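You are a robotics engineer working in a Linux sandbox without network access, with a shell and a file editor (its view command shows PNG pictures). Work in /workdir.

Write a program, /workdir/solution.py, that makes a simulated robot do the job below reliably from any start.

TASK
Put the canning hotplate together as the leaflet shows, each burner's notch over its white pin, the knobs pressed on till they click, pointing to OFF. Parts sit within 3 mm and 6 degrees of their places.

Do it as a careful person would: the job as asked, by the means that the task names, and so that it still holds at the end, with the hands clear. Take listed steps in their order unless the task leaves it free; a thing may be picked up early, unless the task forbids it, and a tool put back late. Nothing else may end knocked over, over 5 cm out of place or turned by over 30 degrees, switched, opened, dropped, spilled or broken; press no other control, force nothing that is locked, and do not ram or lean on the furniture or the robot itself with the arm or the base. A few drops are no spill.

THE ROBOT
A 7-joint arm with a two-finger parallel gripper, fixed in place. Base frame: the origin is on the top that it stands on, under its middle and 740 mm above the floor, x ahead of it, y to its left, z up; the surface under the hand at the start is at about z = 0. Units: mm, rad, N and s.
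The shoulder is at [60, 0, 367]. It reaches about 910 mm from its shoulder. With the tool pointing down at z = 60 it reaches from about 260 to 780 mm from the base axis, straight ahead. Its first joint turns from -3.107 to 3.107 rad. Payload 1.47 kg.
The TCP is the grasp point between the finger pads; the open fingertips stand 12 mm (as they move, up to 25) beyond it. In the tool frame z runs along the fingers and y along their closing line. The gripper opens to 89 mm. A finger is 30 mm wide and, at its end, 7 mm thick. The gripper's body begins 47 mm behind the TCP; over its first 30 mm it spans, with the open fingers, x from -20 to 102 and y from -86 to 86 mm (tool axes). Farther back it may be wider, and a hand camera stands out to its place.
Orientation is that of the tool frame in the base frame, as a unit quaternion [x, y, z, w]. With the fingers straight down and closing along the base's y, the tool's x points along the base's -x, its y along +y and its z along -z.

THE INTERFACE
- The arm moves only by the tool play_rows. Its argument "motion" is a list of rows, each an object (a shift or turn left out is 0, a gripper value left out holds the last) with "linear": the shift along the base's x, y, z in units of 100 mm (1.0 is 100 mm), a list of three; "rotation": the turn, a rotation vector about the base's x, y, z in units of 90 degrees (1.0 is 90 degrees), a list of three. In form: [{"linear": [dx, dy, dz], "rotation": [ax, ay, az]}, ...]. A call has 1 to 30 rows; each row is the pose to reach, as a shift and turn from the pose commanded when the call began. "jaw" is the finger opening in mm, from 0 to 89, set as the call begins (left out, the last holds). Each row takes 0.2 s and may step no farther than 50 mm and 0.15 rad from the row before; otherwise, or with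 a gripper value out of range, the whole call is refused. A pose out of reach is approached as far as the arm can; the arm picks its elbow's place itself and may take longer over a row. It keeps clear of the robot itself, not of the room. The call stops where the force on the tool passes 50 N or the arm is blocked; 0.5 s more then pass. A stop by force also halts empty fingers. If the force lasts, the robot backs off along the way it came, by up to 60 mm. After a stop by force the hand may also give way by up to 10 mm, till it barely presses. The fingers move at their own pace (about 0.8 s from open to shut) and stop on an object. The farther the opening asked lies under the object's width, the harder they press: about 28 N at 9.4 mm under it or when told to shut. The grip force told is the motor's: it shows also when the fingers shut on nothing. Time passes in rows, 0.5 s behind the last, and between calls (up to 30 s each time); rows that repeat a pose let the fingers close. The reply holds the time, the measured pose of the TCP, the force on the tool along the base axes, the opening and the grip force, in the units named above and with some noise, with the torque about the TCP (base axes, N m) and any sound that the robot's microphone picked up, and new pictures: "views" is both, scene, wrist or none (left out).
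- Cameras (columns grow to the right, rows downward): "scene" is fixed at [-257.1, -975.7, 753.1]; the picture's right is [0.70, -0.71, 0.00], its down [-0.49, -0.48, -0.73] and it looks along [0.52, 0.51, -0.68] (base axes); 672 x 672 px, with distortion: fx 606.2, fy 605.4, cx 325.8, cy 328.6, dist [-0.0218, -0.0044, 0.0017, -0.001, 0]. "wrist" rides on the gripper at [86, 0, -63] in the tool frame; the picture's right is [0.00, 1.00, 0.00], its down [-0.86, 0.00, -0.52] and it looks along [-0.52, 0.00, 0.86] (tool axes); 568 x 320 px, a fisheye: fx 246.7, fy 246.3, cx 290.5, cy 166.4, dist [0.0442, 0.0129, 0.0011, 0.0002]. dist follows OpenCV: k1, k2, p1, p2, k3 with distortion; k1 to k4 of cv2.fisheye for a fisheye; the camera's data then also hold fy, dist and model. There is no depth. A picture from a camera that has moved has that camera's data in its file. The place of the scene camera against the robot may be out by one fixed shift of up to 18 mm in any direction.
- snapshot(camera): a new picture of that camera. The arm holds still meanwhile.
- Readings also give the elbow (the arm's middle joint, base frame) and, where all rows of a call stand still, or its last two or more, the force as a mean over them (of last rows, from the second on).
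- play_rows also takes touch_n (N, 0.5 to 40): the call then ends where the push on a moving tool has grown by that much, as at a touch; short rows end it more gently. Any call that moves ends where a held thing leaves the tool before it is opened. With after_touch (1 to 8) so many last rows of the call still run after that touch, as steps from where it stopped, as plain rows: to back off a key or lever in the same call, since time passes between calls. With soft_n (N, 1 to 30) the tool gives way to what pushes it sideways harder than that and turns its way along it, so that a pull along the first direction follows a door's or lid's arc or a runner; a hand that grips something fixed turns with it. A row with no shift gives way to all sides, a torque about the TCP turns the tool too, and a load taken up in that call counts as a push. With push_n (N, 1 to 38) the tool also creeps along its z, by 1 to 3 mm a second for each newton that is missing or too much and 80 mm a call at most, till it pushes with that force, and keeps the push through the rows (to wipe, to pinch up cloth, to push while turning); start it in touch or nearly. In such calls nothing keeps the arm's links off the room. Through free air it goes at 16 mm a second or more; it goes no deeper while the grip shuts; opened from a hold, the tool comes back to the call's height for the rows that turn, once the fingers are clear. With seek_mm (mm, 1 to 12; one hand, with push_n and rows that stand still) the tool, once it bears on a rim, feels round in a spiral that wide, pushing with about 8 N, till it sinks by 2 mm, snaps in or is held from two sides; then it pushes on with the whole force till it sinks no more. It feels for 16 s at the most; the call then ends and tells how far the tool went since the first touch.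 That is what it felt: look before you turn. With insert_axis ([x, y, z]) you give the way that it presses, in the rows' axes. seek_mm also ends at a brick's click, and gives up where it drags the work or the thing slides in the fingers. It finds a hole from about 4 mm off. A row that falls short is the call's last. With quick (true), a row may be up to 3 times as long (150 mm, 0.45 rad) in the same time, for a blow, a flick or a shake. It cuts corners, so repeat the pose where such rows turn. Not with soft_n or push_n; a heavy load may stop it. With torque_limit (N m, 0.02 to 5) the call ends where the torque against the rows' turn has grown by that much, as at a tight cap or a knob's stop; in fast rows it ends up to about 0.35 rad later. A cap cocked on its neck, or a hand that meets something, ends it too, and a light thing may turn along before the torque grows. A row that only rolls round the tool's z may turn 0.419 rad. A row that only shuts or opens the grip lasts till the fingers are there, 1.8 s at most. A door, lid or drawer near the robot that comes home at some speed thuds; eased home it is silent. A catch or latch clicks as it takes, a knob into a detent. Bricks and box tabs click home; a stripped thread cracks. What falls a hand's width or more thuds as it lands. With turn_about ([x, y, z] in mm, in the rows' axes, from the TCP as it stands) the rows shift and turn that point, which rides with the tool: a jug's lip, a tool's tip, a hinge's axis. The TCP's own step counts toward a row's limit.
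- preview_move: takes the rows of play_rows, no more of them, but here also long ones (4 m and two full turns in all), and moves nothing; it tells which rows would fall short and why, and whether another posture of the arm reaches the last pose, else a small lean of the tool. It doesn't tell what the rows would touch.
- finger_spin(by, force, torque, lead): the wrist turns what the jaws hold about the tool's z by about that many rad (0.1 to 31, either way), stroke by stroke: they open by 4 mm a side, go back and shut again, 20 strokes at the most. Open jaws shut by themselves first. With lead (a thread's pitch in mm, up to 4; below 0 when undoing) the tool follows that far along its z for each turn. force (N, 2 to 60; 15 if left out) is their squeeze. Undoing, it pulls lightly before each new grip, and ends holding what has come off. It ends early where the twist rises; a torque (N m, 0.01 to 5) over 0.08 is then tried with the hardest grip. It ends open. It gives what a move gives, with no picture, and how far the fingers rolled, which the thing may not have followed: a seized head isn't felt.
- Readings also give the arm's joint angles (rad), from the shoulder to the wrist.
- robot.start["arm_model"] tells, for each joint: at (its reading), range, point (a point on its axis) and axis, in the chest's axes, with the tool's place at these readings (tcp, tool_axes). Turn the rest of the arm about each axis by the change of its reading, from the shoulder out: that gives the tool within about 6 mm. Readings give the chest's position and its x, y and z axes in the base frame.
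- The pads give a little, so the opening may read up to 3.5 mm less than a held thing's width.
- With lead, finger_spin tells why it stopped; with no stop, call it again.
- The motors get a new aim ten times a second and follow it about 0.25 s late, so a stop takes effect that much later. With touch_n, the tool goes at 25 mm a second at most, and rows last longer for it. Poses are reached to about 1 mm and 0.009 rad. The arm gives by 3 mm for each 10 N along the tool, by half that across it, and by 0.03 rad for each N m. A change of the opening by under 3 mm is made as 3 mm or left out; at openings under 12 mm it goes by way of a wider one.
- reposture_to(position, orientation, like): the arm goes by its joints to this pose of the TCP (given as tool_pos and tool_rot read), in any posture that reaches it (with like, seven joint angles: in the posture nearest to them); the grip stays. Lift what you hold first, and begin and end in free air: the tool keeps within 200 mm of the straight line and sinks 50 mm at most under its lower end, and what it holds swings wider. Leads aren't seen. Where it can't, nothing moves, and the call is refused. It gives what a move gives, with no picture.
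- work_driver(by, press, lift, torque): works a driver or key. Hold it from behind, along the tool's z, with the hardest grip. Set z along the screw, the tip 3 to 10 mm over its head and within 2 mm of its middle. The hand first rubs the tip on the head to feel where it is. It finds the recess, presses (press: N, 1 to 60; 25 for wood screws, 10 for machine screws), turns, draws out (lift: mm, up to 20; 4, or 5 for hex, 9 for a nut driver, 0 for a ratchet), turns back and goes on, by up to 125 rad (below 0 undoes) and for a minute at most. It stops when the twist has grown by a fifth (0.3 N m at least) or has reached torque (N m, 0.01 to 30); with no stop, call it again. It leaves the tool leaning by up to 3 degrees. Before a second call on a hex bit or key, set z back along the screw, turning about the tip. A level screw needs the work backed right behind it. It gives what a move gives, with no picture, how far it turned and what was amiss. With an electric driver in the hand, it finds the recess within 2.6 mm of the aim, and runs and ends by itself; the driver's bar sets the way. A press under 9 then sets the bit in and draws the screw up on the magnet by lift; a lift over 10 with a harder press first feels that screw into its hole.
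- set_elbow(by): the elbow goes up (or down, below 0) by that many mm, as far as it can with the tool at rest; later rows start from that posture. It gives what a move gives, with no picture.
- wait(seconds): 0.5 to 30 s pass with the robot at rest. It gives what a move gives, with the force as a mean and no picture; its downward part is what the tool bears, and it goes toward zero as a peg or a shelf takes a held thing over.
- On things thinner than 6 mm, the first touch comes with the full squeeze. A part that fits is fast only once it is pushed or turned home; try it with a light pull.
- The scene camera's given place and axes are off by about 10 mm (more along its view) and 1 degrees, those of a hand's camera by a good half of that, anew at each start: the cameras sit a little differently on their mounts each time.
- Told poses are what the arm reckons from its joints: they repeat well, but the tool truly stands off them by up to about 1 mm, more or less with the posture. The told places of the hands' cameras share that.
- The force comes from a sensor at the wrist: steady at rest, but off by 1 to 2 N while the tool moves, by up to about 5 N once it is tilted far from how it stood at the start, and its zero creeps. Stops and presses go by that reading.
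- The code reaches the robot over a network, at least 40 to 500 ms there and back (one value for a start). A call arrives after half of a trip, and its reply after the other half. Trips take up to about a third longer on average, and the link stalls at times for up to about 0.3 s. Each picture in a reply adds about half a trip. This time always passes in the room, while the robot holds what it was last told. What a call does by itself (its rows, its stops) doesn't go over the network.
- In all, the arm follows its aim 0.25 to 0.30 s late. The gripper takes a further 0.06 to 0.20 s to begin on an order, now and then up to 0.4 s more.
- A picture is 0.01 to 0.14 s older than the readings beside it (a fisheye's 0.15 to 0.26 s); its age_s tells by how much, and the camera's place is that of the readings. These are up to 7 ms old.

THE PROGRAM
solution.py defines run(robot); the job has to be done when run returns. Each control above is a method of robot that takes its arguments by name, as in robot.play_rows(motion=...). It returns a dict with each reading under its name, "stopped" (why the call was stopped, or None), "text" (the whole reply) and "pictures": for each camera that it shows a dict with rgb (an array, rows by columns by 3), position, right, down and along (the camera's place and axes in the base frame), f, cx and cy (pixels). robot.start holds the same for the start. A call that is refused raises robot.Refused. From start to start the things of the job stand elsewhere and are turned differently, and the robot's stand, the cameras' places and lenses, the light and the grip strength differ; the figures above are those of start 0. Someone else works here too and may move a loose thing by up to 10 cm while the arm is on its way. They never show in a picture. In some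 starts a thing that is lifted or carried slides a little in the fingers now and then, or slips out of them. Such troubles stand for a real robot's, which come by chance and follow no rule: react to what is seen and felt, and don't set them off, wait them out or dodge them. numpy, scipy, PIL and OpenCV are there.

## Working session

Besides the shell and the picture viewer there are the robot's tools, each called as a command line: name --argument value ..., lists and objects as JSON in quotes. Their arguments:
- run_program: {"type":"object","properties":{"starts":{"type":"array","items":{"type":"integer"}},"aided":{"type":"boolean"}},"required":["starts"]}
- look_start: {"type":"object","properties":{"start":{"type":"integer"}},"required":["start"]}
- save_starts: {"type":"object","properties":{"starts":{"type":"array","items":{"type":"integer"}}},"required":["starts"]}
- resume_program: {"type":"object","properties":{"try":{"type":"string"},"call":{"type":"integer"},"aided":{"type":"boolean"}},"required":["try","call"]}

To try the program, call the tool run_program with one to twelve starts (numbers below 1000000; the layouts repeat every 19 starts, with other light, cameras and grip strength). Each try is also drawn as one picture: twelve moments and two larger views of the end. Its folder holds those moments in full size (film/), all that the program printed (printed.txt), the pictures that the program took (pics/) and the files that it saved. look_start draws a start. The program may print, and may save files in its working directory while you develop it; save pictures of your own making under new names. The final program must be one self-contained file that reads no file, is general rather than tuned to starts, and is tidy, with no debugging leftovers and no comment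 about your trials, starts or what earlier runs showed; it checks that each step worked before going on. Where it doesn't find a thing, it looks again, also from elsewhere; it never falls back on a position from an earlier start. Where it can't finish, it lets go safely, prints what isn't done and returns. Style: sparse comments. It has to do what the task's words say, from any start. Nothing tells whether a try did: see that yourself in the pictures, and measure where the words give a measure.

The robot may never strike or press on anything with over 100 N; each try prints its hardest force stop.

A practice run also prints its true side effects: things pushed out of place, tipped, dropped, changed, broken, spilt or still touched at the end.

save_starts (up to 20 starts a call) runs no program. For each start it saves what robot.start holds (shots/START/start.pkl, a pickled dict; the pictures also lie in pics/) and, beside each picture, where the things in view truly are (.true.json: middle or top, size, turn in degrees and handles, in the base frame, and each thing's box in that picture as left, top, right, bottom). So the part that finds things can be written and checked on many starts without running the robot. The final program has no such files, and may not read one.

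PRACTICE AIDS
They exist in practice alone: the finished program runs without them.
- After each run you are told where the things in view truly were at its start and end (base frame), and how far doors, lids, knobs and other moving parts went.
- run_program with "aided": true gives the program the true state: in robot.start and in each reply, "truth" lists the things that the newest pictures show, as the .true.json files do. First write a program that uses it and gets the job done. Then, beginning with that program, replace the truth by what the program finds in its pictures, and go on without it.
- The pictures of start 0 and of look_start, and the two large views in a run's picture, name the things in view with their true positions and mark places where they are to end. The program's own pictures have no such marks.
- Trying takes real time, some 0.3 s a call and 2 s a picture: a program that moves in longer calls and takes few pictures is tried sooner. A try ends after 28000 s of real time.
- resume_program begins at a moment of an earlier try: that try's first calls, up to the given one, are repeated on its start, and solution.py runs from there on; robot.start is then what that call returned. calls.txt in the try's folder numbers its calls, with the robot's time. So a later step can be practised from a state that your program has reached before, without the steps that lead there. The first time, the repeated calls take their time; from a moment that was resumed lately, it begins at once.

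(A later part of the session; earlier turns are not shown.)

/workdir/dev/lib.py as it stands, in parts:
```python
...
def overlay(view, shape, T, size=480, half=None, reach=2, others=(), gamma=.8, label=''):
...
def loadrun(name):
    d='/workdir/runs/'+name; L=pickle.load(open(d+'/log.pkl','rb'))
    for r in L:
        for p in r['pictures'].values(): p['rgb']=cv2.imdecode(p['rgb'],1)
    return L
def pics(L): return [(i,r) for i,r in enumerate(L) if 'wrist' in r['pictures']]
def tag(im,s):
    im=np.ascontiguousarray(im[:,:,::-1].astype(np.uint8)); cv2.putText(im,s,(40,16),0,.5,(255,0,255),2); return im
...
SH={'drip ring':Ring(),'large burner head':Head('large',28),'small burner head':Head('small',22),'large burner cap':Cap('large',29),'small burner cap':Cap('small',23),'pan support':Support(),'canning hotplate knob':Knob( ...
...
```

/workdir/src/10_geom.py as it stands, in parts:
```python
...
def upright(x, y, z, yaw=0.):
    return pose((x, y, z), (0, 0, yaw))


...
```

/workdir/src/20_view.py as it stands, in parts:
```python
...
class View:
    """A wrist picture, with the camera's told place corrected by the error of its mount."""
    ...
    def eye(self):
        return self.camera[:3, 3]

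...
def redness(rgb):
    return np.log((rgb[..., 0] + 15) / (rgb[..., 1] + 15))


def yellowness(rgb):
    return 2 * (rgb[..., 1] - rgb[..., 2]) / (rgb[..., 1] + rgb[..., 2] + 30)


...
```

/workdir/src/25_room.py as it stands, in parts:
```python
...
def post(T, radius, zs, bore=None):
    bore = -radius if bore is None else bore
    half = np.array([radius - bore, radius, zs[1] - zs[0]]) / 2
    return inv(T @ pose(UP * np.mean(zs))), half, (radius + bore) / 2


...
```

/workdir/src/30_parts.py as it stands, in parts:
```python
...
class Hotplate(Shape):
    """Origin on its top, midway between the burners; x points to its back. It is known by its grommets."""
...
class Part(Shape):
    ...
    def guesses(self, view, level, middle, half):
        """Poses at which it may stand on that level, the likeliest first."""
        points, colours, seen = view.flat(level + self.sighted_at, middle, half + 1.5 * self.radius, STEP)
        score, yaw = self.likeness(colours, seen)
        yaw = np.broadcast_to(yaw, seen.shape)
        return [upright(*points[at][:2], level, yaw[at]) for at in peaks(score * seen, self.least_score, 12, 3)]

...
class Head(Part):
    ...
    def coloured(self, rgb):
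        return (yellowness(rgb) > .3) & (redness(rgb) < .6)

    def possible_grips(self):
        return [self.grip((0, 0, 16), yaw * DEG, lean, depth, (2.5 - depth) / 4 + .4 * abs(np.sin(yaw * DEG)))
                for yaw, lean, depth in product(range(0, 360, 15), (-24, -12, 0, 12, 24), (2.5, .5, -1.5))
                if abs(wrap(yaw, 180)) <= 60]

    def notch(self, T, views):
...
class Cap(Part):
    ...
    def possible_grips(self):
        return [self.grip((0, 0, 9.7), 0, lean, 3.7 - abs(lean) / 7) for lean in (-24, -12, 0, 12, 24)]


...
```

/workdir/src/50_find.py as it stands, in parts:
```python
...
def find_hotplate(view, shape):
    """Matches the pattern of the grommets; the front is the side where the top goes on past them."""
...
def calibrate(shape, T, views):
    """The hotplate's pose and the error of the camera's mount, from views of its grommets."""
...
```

```bash
cd /workdir; cat src/60_job.py; cat dev/log.py dev/build.sh dev/lib.py dev/t10.py
```

```text
# ---------------------------------------------------------------- looking round

class Item:
    """One of the parts: its pose where known, and its place on the hotplate once it has it."""

    def __init__(self, shape):
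        self.shape, self.T, self.last_seen, self.place = shape, None, None, None

    @property
    def middle(self):
        return apply(self.T, UP * self.shape.height / 2)


class Bench:
    """What is known of the table, and the looking that tells it."""

    def __init__(self, arm, shapes):
        self.arm, self.mount = arm, np.eye(4)
        first = View(arm.reply, self.mount)
        self.camera = inv(first.tool) @ first.told
        self.hotplate, self.plate, self.items = Hotplate(), None, [Item(shape) for shape in shapes]

    def known(self, but=None):
        return [item for item in self.items if item is not but and item.T is not None]

    def obstacles(self, but=None):
        if self.plate is None:
            return STAND + [box(np.eye(4), (-2000, 2000), (-2000, 2000), (-400, 262))]
        things = [thing for item in self.known(but) for thing in item.shape.bulk(item.T)]
        return STAND + self.hotplate.bulk(self.plate) + things

    def screens(self, but=None):
        """The other parts, as far as they may hide something."""
        return [(item.shape.solids, item.T, .97) for item in self.known(but) if not isinstance(item.shape, Ring)]

    def travel(self, goal, width):
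        rows = self.arm.route(goal, hand_points(round(self.arm.width), round(width)), self.obstacles())
        stopped = self.arm.follow(rows, jaw=float(width))
        if stopped:
            raise Trouble(f"the arm did not get there ({stopped})")

    def view(self):
        self.arm.hold(views="wrist")
        return View(self.arm.reply, self.mount)

    def look(self, target, span, roll=None, lean=15 * DEG):
        """A picture of the target from that far off, with the hand near that roll and lean."""
        chain = self.arm.chain
        roll = chain.polar(self.arm.tool)[6] if roll is None else roll
        choices = np.array(list(product(np.arange(-135, 136, 15), (-26, -12, 0, 12, 24, 34)))) * DEG
        for span in span * np.array([1, 1.3, .8, 1.7]):
            sight = apply(self.camera, np.array([0, -.1, 1]) * span)
            tools = np.array([pose(target) @ hand(chain.azimuth(target) + r, l) @ pose(-sight) for r, l in choices])
            cost = chain.strain(tools) + np.abs(choices - (roll, lean)) @ (.5, 2)
            cost += np.maximum(25 - clearance(tools, hand_points(89), self.obstacles()), 0) / 2
            if cost.min() < 5:
                self.travel(tools[np.argmin(cost)], 89)
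                return self.view()
        raise Trouble("there is no place to look from")

    def find_plate(self):
        chain, self.plate = self.arm.chain, None
        self.arm.glide(raised(self.arm.tool, max(0, 335 - self.arm.tool[2, 3])))
        self.arm.straighten()
        here = chain.azimuth(self.arm.tool[:3, 3])
        azimuths = sorted(np.arange(-135, 136, 45) * DEG, key=lambda a: abs(a - here * .7))
        for radius, azimuth in product((440, 600), azimuths):
            view = self.look(chain.base + around(azimuth, radius, 60), 400, 0, 24 * DEG)
            self.plate = find_hotplate(view, self.hotplate)
            if self.plate is not None:
                stands = ((260, 0, 24), (200, 105, 24), (260, 90, -26), (260, 0, -26), (200, -75, 24), (260, -120, -26))
                views = [self.look(self.plate[:3, 3], span, roll * DEG, lean * DEG) for span, roll, lean in stands]
                self.plate, self.mount, match = calibrate(self.hotplate, self.plate, views)
                say('plate', self.plate[:3, 3], (rotvec(self.plate) / DEG).round(2).tolist(), self.mount[:3, 3], match)  # DEV
                if match > .7:
                    return
                self.plate, self.mount = None, np.eye(4)
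        raise Trouble("the hotplate was not found")

    def may_lie(self, T):
        """On the table it cannot be in the hotplate or on the leaflet; higher up it is on the hotplate."""
        x, y, z = apply(inv(self.plate), T[:3, 3])
        if z > -30:
            return -160 < x < 100 and abs(y) < 195
        return not (-140 < x < 80 and abs(y) < 175) and not (x > 150 and abs(y) < 200)

    def note(self, view, middle, half, shapes=None, levels=(4,)):
        """Updates the loose parts from a picture, and returns those that it shows."""
        shown = []
        loose = [item for item in self.items if item.place is None]
        for shape, level in product(shapes or dict.fromkeys(item.shape for item in loose), levels):
            for guess in shape.guesses(view, level, middle, half):
                kin = [item for item in loose if item.shape is shape and item not in shown]
                taken = [item for item in self.known() if item.shape is shape and item not in kin]
                if not kin or not self.may_lie(guess) or any(norm((i.T - guess)[:2, 3]) < 25 for i in taken):
                    continue
                T, match = shape.first_fit(guess, [view])
                say('   sight', shape.name, T[:3, 3], f'tilt {tilt(T) / DEG:.0f} m {match:.2f} c {shape.colour_share(T, view):.1f}')  # DEV
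                if match > .7 and abs(T[2, 3] - level) < 12 and shape.colour_share(T, view) > .5:
                    item = min(kin, key=lambda item: 160 if item.T is None else distance(item.T, T))
                    if item.T is None or distance(item.T, T) < 160:
                        item.T, item.last_seen = T, T[:3, 3]
                        shown.append(item)
        return shown

    def search(self, wanted):
        """Looks over the table, from one place after another, till the wanted parts are found."""
        spots = [item.last_seen for item in wanted if item.last_seen is not None]
        spots += [apply(self.plate, (x, y, -45)) for x, y in ((-30, -340), (-30, 340), (-40, 0), (-230, -250), (-230, 250),
                                                              (60, -480), (60, 480), (-300, 0))]
        for (roll, span), spot in product(((-45, 380), (70, 300)), spots):
            try:
                view = self.look(spot, span, roll * DEG, 24 * DEG)
            except Trouble:
                continue
            self.note(view, spot, 300, levels=(4, 62) if any(item.last_seen is not None for item in wanted) else (4,))
            if all(item.T is not None for item in wanted):
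                return
        raise Trouble("not found: " + ", ".join(item.shape.name for item in wanted if item.T is None))

    def examine(self, item):
        """A close picture that shows the part, wherever it has got to."""
        for _ in range(4):
            if item.T is None:
                self.search([item])
            aim = item.middle
            view = self.look(aim, 125 + 1.3 * item.shape.radius)
            if item not in self.note(view, aim, 150, levels=(4,) if item.T[2, 3] < 35 else (item.T[2, 3],)):
                item.T = None
            elif norm(item.middle - aim) < 30:
                return view
        raise Trouble(f"the {item.shape.name} could not be made out")


# ---------------------------------------------------------------- the job

class Fitter(Bench):
    """Takes parts up and puts them in their places."""

    def plan(self, item, seat):
        """The easiest grip that serves both where the part lies and at its seat, and how it is then seated."""
        shape, chain = item.shape, self.arm.chain
        turns = np.array([spun(2 * np.pi * k / shape.symmetry) for k in range(shape.symmetry)])
        points, obstacles = hand_points(round(shape.width), round(shape.width) + 14), self.obstacles(item)

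        def costs(T, grips):
            tools = (T @ turns @ np.array(grips)[:, None]).reshape(-1, 4, 4)
            backs = tools @ pose(-UP * STANDOFF)
            cost = np.maximum(chain.strain(tools), chain.strain(backs))
            fine = np.isfinite(cost)
            room = np.minimum(*[clearance(frames[fine], points, obstacles, 10.) for frames in (tools, backs)])
            cost[fine] += np.where(room > 2, ((10 - room) / 6) ** 2, np.inf)
            return cost.reshape(len(grips), -1), np.array([chain.polar(T)[6] for T in tools]).reshape(len(grips), -1)

        taking, roll_from = costs(item.T, [grip.entry for grip in shape.grips])
        putting, roll_to = costs(seat, [grip.held for grip in shape.grips])
        total = taking[:, :, None] + putting[:, None] + .15 * np.abs(roll_from[:, :, None] - roll_to[:, None])
        total += np.array([grip.cost for grip in shape.grips])[:, None, None]
        g, k, n = np.unravel_index(np.argmin(total), total.shape)
        say('plan', shape.name, f'cost {total[g, k, n]:.1f} = {shape.grips[g].cost:.1f} + {taking[g, k]:.1f} + {putting[g, n]:.1f}', 'rolls', round(roll_from[g, k] / DEG), round(roll_to[g, n] / DEG), 'lean', round(180 - tilt(shape.grips[g].entry) / DEG))  # DEV
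        if np.isinf(total[g, k, n]):
            raise Trouble(f"there is no way to grip the {shape.name}")
        return turns[k], shape.grips[g], seat @ turns[n]

    def holds(self, shape):
        return abs(self.arm.width - shape.width + .5) < 3 and self.arm.reply["grasp_force"] > 8

    def take(self, item, seat):
        """Returns the tool's pose in the frame of the part that it now holds, and the seat to go with it."""
        arm, shape = self.arm, item.shape
        first = self.examine(item)
        turn, grip, seat = self.plan(item, seat)
        self.travel(item.T @ turn @ grip.entry @ pose(-UP * STANDOFF), shape.width + 14)
        second = self.view()
        T, match = shape.settle(item.T, [first, second], (4, 4, 4, 8, 8, 6), others=self.screens(item))
        still = shape.settle(T, [second], (1, 1, 1, 1, 1, 1), reaches=(2,), others=self.screens(item))[1]
        say('take', shape.name, T[:3, 3], f'tilt {tilt(T) / DEG:.1f} m {match:.2f} still {still:.2f} moved', offset(item.T, T) * [1, 1, 1, 57, 57, 57], truth_of(self, item, T))  # DEV
        if still < .5:
            raise Trouble(f"the {shape.name} has moved")
        item.T = T @ turn
        goal = item.T @ grip.entry
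        near = goal @ pose(-UP * (STANDOFF - 8))
        touched = arm.play(arm.chain.sweep(arm.tool, near, 5) + arm.chain.sweep(near, goal, 5) + [goal], touch_n=6)
        if not touched:
            arm.hold(jaw=0)
        say('shut', arm.width, arm.reply['grasp_force'], touched, offset(goal, arm.tool) * [1, 1, 1, 57, 57, 57], arm.reply['ft_force'])  # DEV
        if touched or not self.holds(shape):
            self.let_go(shape)
            raise Trouble(f"the {shape.name} was not gripped")
        return grip.held, seat

    def let_go(self, shape):
        self.arm.hold(jaw=float(min(89, max(self.arm.width, shape.width) + 12)))
        self.arm.glide(self.arm.tool @ pose(-UP * STANDOFF), 12)

    def check_hold(self, item, stopped=None):
        if not self.holds(item.shape):
            raise Trouble(f"the {item.shape.name} slipped out of the fingers")
        if stopped:
            raise Trouble(f"the {item.shape.name} could not be carried ({stopped})")

    def carry(self, item, held, goal):
        arm, shape = self.arm, item.shape
        self.check_hold(item, arm.glide(raised(arm.tool, 12), 5))
        points = np.vstack([hand_points(round(shape.width)), apply(inv(held), shape.points)])
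        self.check_hold(item, arm.follow(arm.route(goal @ held, points, self.obstacles(item))))

    def line_up(self, item, held, seat):
        """Brings the part right over its seat, seeing both in one picture. Returns how it is held, and the seat."""
        arm, shape = self.arm, item.shape
        local = inv(self.plate) @ seat
        for _ in range(5):
            view = self.view()
            self.check_hold(item)
            pads = view.tool @ pose(UP * (fingertip(shape.width) - 6))
            T, match = shape.settle(view.tool @ inv(held), [view], (4, 1, 4, 3, 7, 3), anchor=pads, reaches=(12, 8, 5, 3, 2, 2))
            plate, seen = fit(self.hotplate, self.plate, [view], (1, 1, .7, .1, .1, .2), (4, 3, 2),
                              self.screens(item) + [(shape.solids, T, 9.)])
            say('hand', f'm {match:.2f}', offset(inv(held), inv(view.tool) @ T) * [1, 1, 1, 57, 57, 57], f'plate {seen:.2f}', offset(self.plate, plate) * [1, 1, 1, 57, 57, 57], arm.reply['ft_force'], arm.reply['wrist_torque'], truth_of(self, item, T))  # DEV
            held, seat = inv(T) @ view.tool, plate @ local
            hover = raised(seat, shape.drop + 7)
            error = offset(hover, T)
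            if norm(error[:2]) < 1.5 and abs(error[2]) < 3 and norm(error[3:]) < 2 * DEG:
                break
            self.check_hold(item, arm.glide(hover @ held, 10))
        return held, seat

    def lower(self, item, held, seat):
        """Lets the part down onto its seat, and tells whether it went home."""
        arm, shape = self.arm, item.shape
        above, below = raised(seat, shape.drop + 3) @ held, raised(seat, -4) @ held

        def gap():
            return (arm.tool @ inv(held) - seat)[2, 3]

        stopped = arm.play(arm.chain.sweep(arm.tool, above, 2) + [above] + arm.chain.sweep(above, below, 1.2), touch_n=3)
        say('down', f'gap {gap():.1f}', offset(seat, arm.tool @ inv(held)) * [1, 1, 1, 57, 57, 57], (stopped or '')[:60], arm.reply['ft_force'], arm.reply['wrist_torque'])  # DEV
        self.check_hold(item)
        if isinstance(shape, Knob):
            heard = "snap" in arm.reply["text"]
            arm.hold(10, push_n=34, seek_mm=3, insert_axis=[0, 0, -1])
            say('press', f'gap {gap():.1f}', extra(arm.reply))  # DEV
            return heard or "snap" in arm.reply["text"]
        if gap() > 2.5:
            arm.hold(5, push_n=8, seek_mm=3, insert_axis=[0, 0, -1])
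            say('seek', f'gap {gap():.1f}', extra(arm.reply))  # DEV
        return gap() < 2.5

    def sits(self, item, seat, view):
        shape = item.shape
        plate = fit(self.hotplate, self.plate, [view], (1, 1, .7, .1, .1, .2), (4, 3, 2), self.screens())[0]
        seat = plate @ inv(self.plate) @ seat
        item.T, match = shape.settle(seat, [view], (3, 3, 3, 3, 3, 5), others=self.screens(item))
        error = offset(seat, item.T)
        say('sits', shape.name, f'm {match:.2f}', error * [1, 1, 1, 57, 57, 57], truth_of(self, item, item.T))  # DEV
        return match > .5 and norm(error[:3]) < 2.8 and norm(error[3:]) < 5 * DEG

    def install(self, shape, place):
        """Puts a loose part of that shape at the place, given in the hotplate's frame."""
        loose = [item for item in self.items if item.shape is shape and item.place is None]
        item = min(loose, key=lambda item: np.inf if item.T is None else distance(item.T, self.plate @ place))
        held, seat = self.take(item, self.plate @ place)
        self.carry(item, held, raised(seat, shape.drop + 25))
        for _ in range(3):
            held, seat = self.line_up(item, held, seat)
            if self.lower(item, held, seat):
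                break
            self.check_hold(item, self.arm.glide(raised(seat, shape.drop + 9) @ held, 6))
        item.T = seat
        self.let_go(shape)
        if not self.sits(item, seat, self.view()):
            say('NOT SEATED')  # DEV
        item.place = place


STANDOFF = 40


def leaflet_steps():
    left, right = Hotplate.seats
    ring, support, knob = Ring(), Support(), Knob()
    return [(ring, pose(left)), (ring, pose(right)),
            (Head("large", 28), upright(*left[:2], 2, np.pi)), (Head("small", 22), upright(*right[:2], 2, np.pi)),
            (Cap("large", 29), pose(left + 18 * UP)), (Cap("small", 23), pose(right + 18 * UP)),
            (support, pose(left)), (support, pose(right)),
            (knob, pose(Hotplate.stems[0] + 2 * UP)), (knob, pose(Hotplate.stems[1] + 2 * UP))]


def run(robot):
    steps = leaflet_steps()
    fitter = Fitter(Arm(robot), [shape for shape, _ in steps])
    fitter.find_plate()
    fitter.search(fitter.items)
    for shape, place in steps:
        fitter.install(shape, place)
    fitter.look(fitter.plate[:3, 3], 300, 0, 24 * DEG)


# ---- dev logging
import pickle as _pk, time as _tm, traceback as _tb
class Tap:
    def __init__(s, r): s._r = r; s.log = [s._lite('start', {}, r.start)]; s.start = r.start; s.Refused = r.Refused
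    def _lite(s, name, kw, r):
        d = {k: v for k, v in r.items() if k != 'pictures'}
        d['pictures'] = {c: {k: (cv2.imencode('.png', v)[1] if k == 'rgb' else v) for k, v in p.items()} for c, p in (r.get('pictures') or {}).items() if c == 'wrist'}
        d['call'] = name; d['kw'] = kw; return d
    def __getattr__(s, name):
        def f(**kw):
            
            if len(s.log) > 700: raise Watchdog()
            r = getattr(s._r, name)(**kw); s.log.append(s._lite(name, kw, r)); return r
        return f
TAP = None
def say(*a):
    print(f"[{len(TAP.log) - 1} t{TAP.log[-1].get('t', 0):.0f}]", *a)
def extra(r):
    std = ('t','tool_pos','tool_rot','ft_force','wrist_torque','width','grasp_force','joint angles','elbow','chest position','chest axes',"joints allow a turn about the tool's z of",'truth')
    return [l[:200] for l in r['text'].split('\n') if l.split(':')[0] not in std]
def truth_of(b, item, T):
    c = [t for t in b.arm.reply.get('truth', []) if item.shape.name in t['name']]
    if not c: return ''
    m = apply(T, UP * item.shape.height / 2); t = min(c, key=lambda t: norm(t['centre'] - m))
    y = wrap(heading(T) / DEG - t['yaw'] - (-90 if 'head' in t['name'] else 90), 360 / item.shape.symmetry)
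    return f"ERR {m - t['centre']} tilt {t['tilt']}" + (f" yaw {y:.1f}" if item.shape.symmetry < 9 else '')
class Watchdog(BaseException): pass
def _bark(*a): raise Watchdog()
_run = run
def run(robot):
    global TAP
    np.set_printoptions(precision=1, suppress=True, linewidth=200)
    TAP = Tap(robot); t = _tm.time(); c = _tm.process_time()
    import signal
    try: signal.signal(signal.SIGVTALRM, _bark); signal.setitimer(signal.ITIMER_VIRTUAL, 600)
    except Exception as e: print('no watchdog', e)
    try: _run(TAP)
    except (Exception, Watchdog): print(_tb.format_exc())
    finally:
        _pk.dump(TAP.log, open('log.pkl', 'wb')); print('calls', len(TAP.log), 'real', round(_tm.time() - t), 'cpu', round(_tm.process_time() - c), 'sim', TAP.log[-1].get('t'))
#!/bin/bash
cd /workdir
if [ "$1" = final ]; then cat src/*.py | grep -v '# DEV$' > solution.py; else cat src/*.py dev/log.py > solution.py; fi
python3 -m py_compile solution.py && wc -l solution.py
import glob, pickle, sys, numpy as np, cv2
def source(upto='99'):
    return ''.join(open(f).read() for f in sorted(glob.glob('/workdir/src/*.py')) if f.split('/')[-1][:2] <= upto)
exec(compile(source(), 'all', 'exec'))
np.set_printoptions(precision=2, suppress=True, linewidth=200)
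M17 = pose([1.53,3.4,-.52], np.radians([.59,-.37,-.07]))
def rd(path): return pickle.load(open('/workdir/runs/'+path+'.pkl','rb'))
def overlay(view, shape, T, size=480, half=None, reach=2, others=(), gamma=.8, label=''):
    f = find_edges(view, shape, T, reach, others)
    allp = view.project(apply(T, shape.edges(apply(inv(T), view.eye))[0]))
    allp = allp[view.framed(allp,0)] if view.framed(allp,0).any() else np.array([[284,160.]])
    c = (allp.min(0)+allp.max(0))/2; half = half or (allp.max(0)-allp.min(0)).max()/2+12
    k = size/(2*half); A = np.array([[k,0,size/2-k*c[0]],[0,k,size/2-k*c[1]]])
    im = cv2.warpAffine(view.image, A, (size,size), flags=cv2.INTER_CUBIC)
    im = np.ascontiguousarray((255*(np.clip(im,0,255)/255)**gamma).astype(np.uint8)[:,:,::-1])
    if len(f[0]):
        px = view.project(apply(T,f[0])); r = misfit(view,T,f)
        for p,n,e,s in zip(px,f[1],r,f[3]):
            q = (A@np.r_[p,1]*16).astype(int)
            cv2.circle(im,tuple(map(int,q)),20,(0,255,0) if abs(e)<1.2 and s>.3 else (0,0,255),-1,cv2.LINE_AA,4)
    cv2.putText(im,label,(4,16),0,.5,(255,0,255),2)
    return im
def grid(ims,cols,out='/workdir/dev/a.png'):
    ims=list(ims)
    while len(ims)%cols: ims.append(np.zeros_like(ims[0]))
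    cv2.imwrite(out,np.vstack([np.hstack(ims[i:i+cols]) for i in range(0,len(ims),cols)]))
def loadlog(run):
    d=sorted(glob.glob(f'/workdir/runs/{int(run):03d}_*'))[0]; L=pickle.load(open(d+'/log.pkl','rb'))
    for r in L:
        for p in r['pictures'].values(): p['rgb']=cv2.imdecode(p['rgb'],1)
    return d,L
def loadrun(name):
    d='/workdir/runs/'+name; L=pickle.load(open(d+'/log.pkl','rb'))
    for r in L:
        for p in r['pictures'].values(): p['rgb']=cv2.imdecode(p['rgb'],1)
    return L
def pics(L): return [(i,r) for i,r in enumerate(L) if 'wrist' in r['pictures']]
def tag(im,s):
    im=np.ascontiguousarray(im[:,:,::-1].astype(np.uint8)); cv2.putText(im,s,(40,16),0,.5,(255,0,255),2); return im
import os
SH={'drip ring':Ring(),'large burner head':Head('large',28),'small burner head':Head('small',22),'large burner cap':Cap('large',29),'small burner cap':Cap('small',23),'pan support':Support(),'canning hotplate knob':Knob()}
def survey_sets():
    H=Hotplate()
    for n in sorted(os.listdir('/workdir/runs')):
        if n[:3] not in ('009','010') or n in ('010_start8','010_start22'): continue
        L=loadrun(n); P=pics(L); plate,mount=pickle.load(open(f'/workdir/runs/{n}/cal.pkl','rb'))
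        yield n,plate,[View(r,mount) for i,r in P[-(2 if n[:3]=='009' else 4):]],[t for t in L[0]['truth'] if t['name'] in SH]
# offline planner test on all layouts, from the true poses
from lib import *
import lib, json, time
lib.say=lambda *a: print('     ',*a) if '-v' in sys.argv else OUT.append(a[2].split()[1]+'/'+str(a[-1]))
class R: pass
def setup(s):
    r=R(); r.start=pickle.load(open(f'/workdir/shots/{s}/start.pkl','rb'))
    steps=leaflet_steps(); F=Fitter(Arm(r),[sh for sh,_ in steps])
    tr=json.load(open(f'/workdir/shots/{s}/pics/000_scene.true.json'))['things']
    hp=[t for t in tr if t['name']=='canning hotplate'][0]
    F.plate=upright(*hp['centre'][:2],58,(hp['yaw']+90)*DEG)@pose((19.7,0,0))
    for it in F.items:
        c=[t for t in tr if it.shape.name in t['name']]; t=max(c,key=lambda t:t['centre'][1]); tr.remove(t)
        it.T=upright(*t['centre'][:2],t['centre'][2]-it.shape.height/2,(t['yaw']+(-90 if 'head' in t['name'] else 90))*DEG)
    return F,steps
if __name__=='__main__':
  for s in [int(a) for a in sys.argv[1:] if a.isdigit()] or range(19):
    F,steps=setup(s); OUT=[]; t0=time.time()
    for it,(sh,place) in zip(F.items,steps):
        try:
            turn,grip,seat=F.plan(it,F.plate@place)
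            T=raised(it.T@turn@grip.held,12); F.arm.reply=dict(tool_pos=T[:3,3],tool_rot=Rotation.from_matrix(T[:3,:3]).as_quat())
            pts=np.vstack([hand_points(round(sh.width)),apply(inv(grip.held),sh.points)])
            rows=F.arm.route(raised(seat,sh.drop+25)@grip.held,pts,F.obstacles(it))
            OUT.append(f'({len(rows)},{max((r@inv(grip.held))[2,3] for r in rows):.0f})')
        except Trouble as e: OUT.append('!!'+str(e))
        it.T=F.plate@place; it.place=place
    print(s,' '.join(OUT),round(time.time()-t0))
```

```bash
cd /workdir; python3 - <<'E'
p='src/30_parts.py'; s=open(p).read()
s=s.replace('''        return (yellowness(rgb) > .3) & (redness(rgb) < .6)

''','''        return (yellowness(rgb) > .3) & (redness(rgb) < .6)

    def bulk(self, T):
        """Slimmer than it is: the fingers that bring its cap end right beside it."""
        return [post(T, self.radius - 4, (0, self.height - 2))]

''')
s=s.replace("lean, 3.7 - abs(lean) / 7) for lean","lean, 3.2 - abs(lean) / 7) for lean")
open(p,'w').write(s)
E
cd dev; timeout 250 python3 t10.py 0 1 8 14 17; cd ..; dev/build.sh
```

```text
0 1.4/6 (16,104) 0.2/0 (13,104) 1.1/0 (12,95) 1.2/0 (13,95) 0.8/0 (10,107) 0.5/0 (9,107) 0.7/10 (18,113) 0.7/20 (14,138) 3.7/24 (11,122) 1.7/0 (27,97) 8
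1 1.4/6 (14,104) 0.6/0 (14,104) 1.1/0 (12,95) 1.5/0 (19,95) 0.8/0 (10,107) 0.5/0 (9,107) 0.7/10 (20,113) 0.5/10 (13,113) 3.7/24 (11,122) 1.5/0 (17,97) 8
8 1.4/6 (15,104) 0.2/0 (13,104) 1.1/0 (13,95) 1.8/0 (26,95) 0.5/0 (9,107) 0.6/12 (9,107) 0.7/10 (19,113) 1.0/20 (13,113) 3.8/24 (11,122) 1.6/0 (23,97) 6
14 1.4/6 (16,104) 0.2/0 (13,104) 2.0/0 (29,95) 1.7/0 (14,95) 0.5/0 (9,107) 1.5/0 (10,107) 0.7/10 (20,138) 0.8/20 (15,168) 3.8/24 (11,122) 1.6/0 (22,97) 8
17 1.4/6 (14,104) 0.3/0 (13,104) 1.3/0 (17,95) 2.1/0 (23,95) 0.6/0 (10,107) 0.6/0 (8,107) 0.7/10 (23,168) 1.4/20 (14,113) 3.8/24 (11,122) 1.5/0 (15,97) 8
1201 solution.py
```

run_program --starts '[17,0]' --aided true

```text
start 17: the program ran to its end; ended at 121 s after 46 calls; force stops 0; side effects: none; picture: runs/011_start17/film.png
truly, at the start (base frame, mm): canning hotplate middle [270.0, -330.0, 40.0], turned -90.0 degrees; drip ring middle [187.0, 55.0, 16.0], turned -90.0 degrees; large burner head middle [257.0, -577.0, 19.0], turned 168.0 degrees; large burner cap middle [367.0, -36.0, 16.0], turned -29.0 degrees; pan support middle [430.0, 95.0, 28.0], turned 0.0 degrees; drip ring middle [167.0, -744.0, 16.0], turned 92.0 degrees; small burner head middle [267.0, -69.0, 19.0], turned 58.0 degrees; small burner cap middle [346.0, -568.0, 16.0], turned 171.0 degrees; pan support middle [347.0, -766.0, 28.0], turned -11.0 degrees; canning hotplate knob middle [180.0, -80.0, 21.0], turned -50.0 degrees; canning hotplate knob middle [32.0, -581.0, 13.0], turned -9.0 degrees; canning hotplate leaflet middle [530.0, -330.0, 133.0], turned -90.0 degrees
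truly, at the end (base frame, mm): canning hotplate middle [270.0, -330.0, 40.0], turned -90.0 degrees; drip ring middle [187.0, 55.0, 16.0], turned -90.0 degrees; large burner head middle [257.0, -577.0, 19.0], turned 168.0 degrees; large burner cap middle [367.0, -36.0, 16.0], turned -29.0 degrees; pan support middle [430.0, 95.0, 28.0], turned 0.0 degrees; drip ring middle [167.0, -744.0, 16.0], turned 92.0 degrees; small burner head middle [267.0, -69.0, 19.0], turned 58.0 degrees; small burner cap middle [346.0, -568.0, 16.0], turned 171.0 degrees; pan support middle [347.0, -766.0, 28.0], turned -11.0 degrees; canning hotplate knob middle [180.0, -80.0, 21.0], turned -50.0 degrees; canning hotplate knob middle [32.0, -581.0, 13.0], turned -9.0 degrees; burner board middle [275.0, 5.0, 4.0], turned -90.0 degrees; yellow napkin middle [544.0, 122.0, 21.0], its own corners [[592.0, 222.0, 5.0], [539.0, 141.0, 1.0], [528.0, 23.0, 1.0], [559.0, 144.0, 57.0]], 16% lying open
.37 c 1.0
[31 t76]    sight pan support [429.1  93.9   3.3] tilt 3 m 0.95 c 1.0
[31 t76]    sight knob [180.2 -80.5   7.5] tilt 1 m 1.00 c 0.9
[34 t86]    sight drip ring [193.2  50.    1.3] tilt 2 m 0.57 c 1.0
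[34 t86]    sight small burner cap [371.9  45.7   5.9] tilt 2 m 0.40 c 0.9
[34 t86]    sight knob [178.9 -79.9   8.4] tilt 8 m 0.49 c 0.6
[37 t94]    sight drip ring [188.5  55.   -1.9] tilt 16 m 0.80 c 1.0
[37 t94]    sight large burner head [272.3 -73.4  -0.3] tilt 2 m 0.12 c 0.6
[37 t94]    sight small burner head [267.5 -70.2   5.2] tilt 1 m 0.86 c 1.0
[37 t94]    sight large burner cap [368.7 -36.8   5.6] tilt 2 m 1.00 c 1.0
[37 t94]    sight small burner cap [363.  -37.7   2.9] tilt 1 m 0.20 c 1.0
[37 t94]    sight small burner cap [106.1 244.    4.5] tilt 1 m 0.37 c 1.0
[37 t94]    sight pan support [429.2  93.8   3.4] tilt 2 m 0.96 c 1.0
[37 t94]    sight knob [180.2 -80.7   7.1] tilt 1 m 1.00 c 0.9
[40 t104]    sight drip ring [193.   50.5   0.9] tilt 3 m 0.53 c 1.0
[40 t104]    sight small burner cap [372.   45.5   5.8] tilt 2 m 0.42 c 1.0
[40 t104]    sight knob [178.1 -80.    8.4] tilt 15 m 0.49 c 0.6
[43 t111]    sight drip ring [188.4  54.8  -1.4] tilt 16 m 0.79 c 1.0
[43 t111]    sight small burner head [267.7 -69.8   6. ] tilt 1 m 0.91 c 1.0
[43 t111]    sight large burner cap [368.7 -37.2   5.3] tilt 1 m 1.00 c 1.0
[43 t111]    sight small burner cap [371.6 -39.4   3.3] tilt 0 m 0.11 c 1.0
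[43 t111]    sight small burner cap [106.5 244.3   4.1] tilt 0 m 0.39 c 1.0
[43 t111]    sight pan support [429.3  93.3   3.2] tilt 3 m 0.93 c 1.0
[43 t111]    sight knob [180.3 -81.1   7.1] tilt 0 m 1.00 c 0.8
[46 t121]    sight drip ring [190.3  52.   -1.1] tilt 3 m 0.55 c 1.0
[46 t121]    sight small burner cap [370.2  46.4   7.3] tilt 4 m 0.33 c 1.0
[46 t121]    sight knob [177.7 -80.    7.8] tilt 16 m 0.53 c 0.6
Traceback (most recent call last):
  File "solution.py", line 1198, in run
    try: _run(TAP)
         ~~~~^^^^^
  File "solution.py", line 1158, in run
    fitter.install(shape, place)
    ~~~~~~~~~~~~~~^^^^^^^^^^^^^^
  File "solution.py", line 1125, in install
    held, seat = self.take(item, self.plate @ place)
                 ~~~~~~~~~^^^^^^^^^^^^^^^^^^^^^^^^^^
  File "solution.py", line 1034, in take
    first = self.examine(item)
  File "solution.py", line 995, in examine
    raise Trouble(f"the {item.shape.name} could not be made out")
<run_path>.Trouble: the drip ring could not be made out

calls 47 real 184 cpu 17 sim 120.9

start 0: the program ran to its end; ended at 123 s after 52 calls; force stops 0; side effects: none; picture: runs/011_start0/film.png
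truly, at the start (base frame, mm): canning hotplate middle [270.0, -330.0, 40.0], turned -90.0 degrees; drip ring middle [187.0, 55.0, 16.0], turned -90.0 degrees; large burner head middle [285.0, -580.0, 19.0], turned -125.0 degrees; large burner cap middle [380.0, -80.0, 16.0], turned -90.0 degrees; pan support middle [357.0, 66.0, 28.0], turned 8.0 degrees; drip ring middle [103.0, -696.0, 14.0], turned -112.0 degrees; small burner head middle [285.0, -80.0, 19.0], turned -55.0 degrees; small burner cap middle [373.0, -574.0, 16.0], turned -105.0 degrees; pan support middle [391.0, -737.0, 28.0], turned 136.0 degrees; canning hotplate knob middle [180.0, -80.0, 21.0], turned -50.0 degrees; canning hotplate knob middle [91.0, -576.0, 13.0], turned 93.0 degrees
truly, at the end (base frame, mm): canning hotplate middle [270.0, -330.0, 40.0], turned -90.0 degrees; drip ring middle [187.0, 55.0, 16.0], turned -90.0 degrees; large burner head middle [285.0, -580.0, 19.0], turned -125.0 degrees; large burner cap middle [380.0, -80.0, 16.0], turned -90.0 degrees; pan support middle [357.0, 66.0, 28.0], turned 8.0 degrees; drip ring middle [103.0, -696.0, 14.0], turned -112.0 degrees; small burner head middle [285.0, -80.0, 19.0], turned -55.0 degrees; small burner cap middle [373.0, -574.0, 16.0], turned -105.0 degrees; pan support middle [391.0, -737.0, 28.0], turned 136.0 degrees; canning hotplate knob middle [180.0, -80.0, 21.0], turned -50.0 degrees; canning hotplate knob middle [91.0, -576.0, 13.0], turned 93.0 degrees; burner board middle [275.0, 5.0, 4.0], turned -90.0 degrees; yellow napkin middle [541.0, 122.0, 21.0], its own corners [[591.0, 221.0, 6.0], [539.0, 141.0, 1.0], [532.0, 23.0, 1.0], [547.0, 140.0, 64.0]], 17% lying open
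   sight small burner cap [ 372.7 -575.9    4.4] tilt 0 m 0.94 c 1.0
[28 t58]    sight knob [178.7 -78.2   5.2] tilt 2 m 0.98 c 1.0
[31 t66]    sight drip ring [ 104.1 -698.1    0.5] tilt 3 m 0.88 c 1.0
[31 t66]    sight pan support [ 388.6 -736.4    2.8] tilt 4 m 0.99 c 1.0
[31 t66]    sight knob [  89.8 -576.5    4.9] tilt 6 m 0.95 c 0.9
[34 t76]    sight drip ring [194.8  52.2   1.2] tilt 2 m 0.48 c 1.0
[34 t76]    sight knob [178.6 -80.7   7.4] tilt 1 m 1.00 c 1.0
[37 t83]    sight drip ring [186.1  55.1   2.4] tilt 18 m 0.80 c 1.0
[37 t83]    sight large burner cap [380.3 -81.    5.3] tilt 1 m 1.00 c 0.8
[37 t83]    sight small burner cap [105.5 241.2   4.5] tilt 1 m 0.37 c 1.0
[37 t83]    sight pan support [355.5  65.6   3. ] tilt 4 m 0.96 c 1.0
[37 t83]    sight knob [179.2 -80.6   6.6] tilt 1 m 1.00 c 0.9
[40 t92]    sight drip ring [192.1  50.9   0.2] tilt 3 m 0.59 c 1.0
[40 t92]    sight knob [177.1 -80.5   7.7] tilt 18 m 0.49 c 0.7
[43 t98]    sight drip ring [186.9  55.7   1.2] tilt 19 m 0.76 c 1.0
[43 t98]    sight large burner cap [380.5 -81.1   5.3] tilt 1 m 1.00 c 0.8
[43 t98]    sight pan support [355.8  65.7   2.8] tilt 4 m 0.98 c 1.0
[43 t98]    sight knob [179.3 -80.6   6.8] tilt 1 m 1.00 c 0.9
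[46 t107]    sight drip ring [190.8  51.8  -0.8] tilt 3 m 0.57 c 1.0
[46 t107]    sight knob [178.5 -80.3   9.3] tilt 17 m 0.51 c 0.8
[49 t114]    sight drip ring [187.2  55.9  -1.2] tilt 16 m 0.75 c 1.0
[49 t114]    sight large burner cap [380.1 -80.8   5.4] tilt 1 m 1.00 c 0.8
[49 t114]    sight small burner cap [367.  -72.6   6.2] tilt 1 m 0.41 c 0.9
[49 t114]    sight pan support [355.8  65.8   2.5] tilt 4 m 0.98 c 1.0
[49 t114]    sight knob [179.2 -80.5   6.7] tilt 1 m 1.00 c 0.9
[52 t122]    sight drip ring [191.7  51.6  -0.1] tilt 3 m 0.54 c 1.0
[52 t122]    sight knob [178.9 -79.9   7.8] tilt 3 m 0.49 c 0.8
Traceback (most recent call last):
  File "solution.py", line 1198, in run
    try: _run(TAP)
         ~~~~^^^^^
  File "solution.py", line 1158, in run
    fitter.install(shape, place)
    ~~~~~~~~~~~~~~^^^^^^^^^^^^^^
  File "solution.py", line 1125, in install
    held, seat = self.take(item, self.plate @ place)
                 ~~~~~~~~~^^^^^^^^^^^^^^^^^^^^^^^^^^
  File "solution.py", line 1034, in take
    first = self.examine(item)
  File "solution.py", line 995, in examine
    raise Trouble(f"the {item.shape.name} could not be made out")
<run_path>.Trouble: the drip ring could not be made out

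calls 53 real 197 cpu 22 sim 122.5
```

```bash
cd /workdir/dev; head -30 ../runs/011_start17/printed.txt; cat > t11.py <<'E'
from lib import *
L=loadrun('011_start17'); P=pics(L)
print([i for i,r in P])
H=Hotplate(); vs=[View(r,np.eye(4)) for i,r in P[2:8]]
plate,mount,m=calibrate(H,find_hotplate(View(P[1][1],np.eye(4)),H),vs); print(plate[:3,3],m)
pickle.dump((plate,mount),open('../runs/011_start17/cal.pkl','wb'))
R=SH['drip ring']; ims=[]
for i,r in P:
    if i in (34,37):
        v=View(r,mount); T=upright(187,55,8)
        ims.append(cv2.resize(tag(v.image,str(i)),(852,480)))
        ims.append(np.pad(overlay(v,R,T),((0,0),(0,0),(0,0))))
        print([ (g[:3,3]) for g in R.guesses(v,4,T[:3,3],150)], v.eye, [t for t in r['truth'] if 'ring' in t['name']])
cv2.imwrite('a.png',np.vstack([np.hstack(ims[:2]),np.hstack(ims[2:])]))
E
python3 t11.py
```

```text
[19 t42] plate [ 290.  -329.7   58. ] [-0.07, 0.01, 0.01] [1.3 2.5 0. ] 0.9991666666666666
[22 t49]    sight drip ring [ 163.6 -746.    -1.4] tilt 6 m 0.86 c 1.0
[22 t49]    sight large burner head [ 257.1 -574.9    3. ] tilt 3 m 0.89 c 1.0
[22 t49]    sight small burner head [ 261.9 -579.2    2.7] tilt 2 m 0.57 c 1.0
[22 t49]    sight large burner cap [ 343.2 -564.8   -0.4] tilt 6 m 0.41 c 0.8
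[22 t49]    sight small burner cap [ 346.4 -567.3    5.6] tilt 0 m 1.00 c 1.0
[22 t49]    sight pan support [ 347.  -764.7    3.4] tilt 4 m 0.99 c 1.0
[22 t49]    sight knob [  33.  -581.5    4.8] tilt 17 m 0.77 c 0.7
[22 t49]    sight knob [ 563.8 -911.5    6. ] tilt 29 m 0.29 c 1.0
[25 t60]    sight drip ring [188.2  54.5   1.6] tilt 6 m 0.70 c 1.0
[25 t60]    sight small burner head [267.1 -71.8   3.5] tilt 3 m 0.95 c 1.0
[25 t60]    sight large burner cap [367.9 -36.5   6.1] tilt 1 m 1.00 c 1.0
[25 t60]    sight small burner cap [372.2 -38.    3.7] tilt 0 m 0.11 c 1.0
[25 t60]    sight pan support [429.1  93.6   3.3] tilt 3 m 0.96 c 1.0
[25 t60]    sight pan support [404.2  95.5   1. ] tilt 7 m 0.43 c 0.7
[25 t60]    sight knob [179.9 -80.9   7.4] tilt 1 m 1.00 c 0.9
[28 t68]    sight drip ring [191.6  51.4  -0.3] tilt 3 m 0.57 c 1.0
[28 t68]    sight knob [179.6 -80.1   9.6] tilt 11 m 0.44 c 0.5
[31 t76]    sight drip ring [187.9  55.3  -0.6] tilt 17 m 0.79 c 1.0
[31 t76]    sight large burner head [264.2 -73.7  -0. ] tilt 5 m 0.32 c 0.6
[31 t76]    sight small burner head [267.4 -69.8   5.6] tilt 1 m 0.89 c 1.0
[31 t76]    sight large burner cap [368.5 -36.7   5.5] tilt 1 m 1.00 c 1.0
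[31 t76]    sight small burner cap [376.  -39.1   3.4] tilt 1 m 0.24 c 1.0
[31 t76]    sight small burner cap [106.  244.4   4.8] tilt 1 m 0.37 c 1.0
[31 t76]    sight pan support [429.1  93.9   3.3] tilt 3 m 0.95 c 1.0
[31 t76]    sight knob [180.2 -80.5   7.5] tilt 1 m 1.00 c 0.9
[34 t86]    sight drip ring [193.2  50.    1.3] tilt 2 m 0.57 c 1.0
[34 t86]    sight small burner cap [371.9  45.7   5.9] tilt 2 m 0.40 c 0.9
[34 t86]    sight knob [178.9 -79.9   8.4] tilt 8 m 0.49 c 0.6
[37 t94]    sight drip ring [188.5  55.   -1.9] tilt 16 m 0.80 c 1.0
[0, 3, 5, 8, 11, 14, 16, 19, 22, 25, 28, 31, 34, 37, 40, 43, 46]
[ 289.99 -329.69   57.95] 0.9991666666666666
[array([196. ,  47.5,   4. ])] [282.1  -70.94 134.9 ] [{'name': 'drip ring', 'centre': [187.0, 55.0, 16.0], 'size': [116.0, 116.0, 16.0], 'yaw': -90.0, 'tilt': 0, 'foot_top_z': [8.0, 24.0]}, {'name': 'drip ring', 'centre': [167.0, -744.0, 16.0], 'size': [116.0, 116.0, 16.0], 'yaw': 92.0, 'tilt': 0, 'foot_top_z': [8.0, 24.0]}]
[array([188.5,  52. ,   4. ])] [187.9   49.06 381.7 ] [{'name': 'drip ring', 'centre': [187.0, 55.0, 16.0], 'size': [116.0, 116.0, 16.0], 'yaw': -90.0, 'tilt': 0, 'foot_top_z': [8.0, 24.0]}, {'name': 'drip ring', 'centre': [167.0, -744.0, 16.0], 'size': [116.0, 116.0, 16.0], 'yaw': 92.0, 'tilt': 0, 'foot_top_z': [8.0, 24.0]}]
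```

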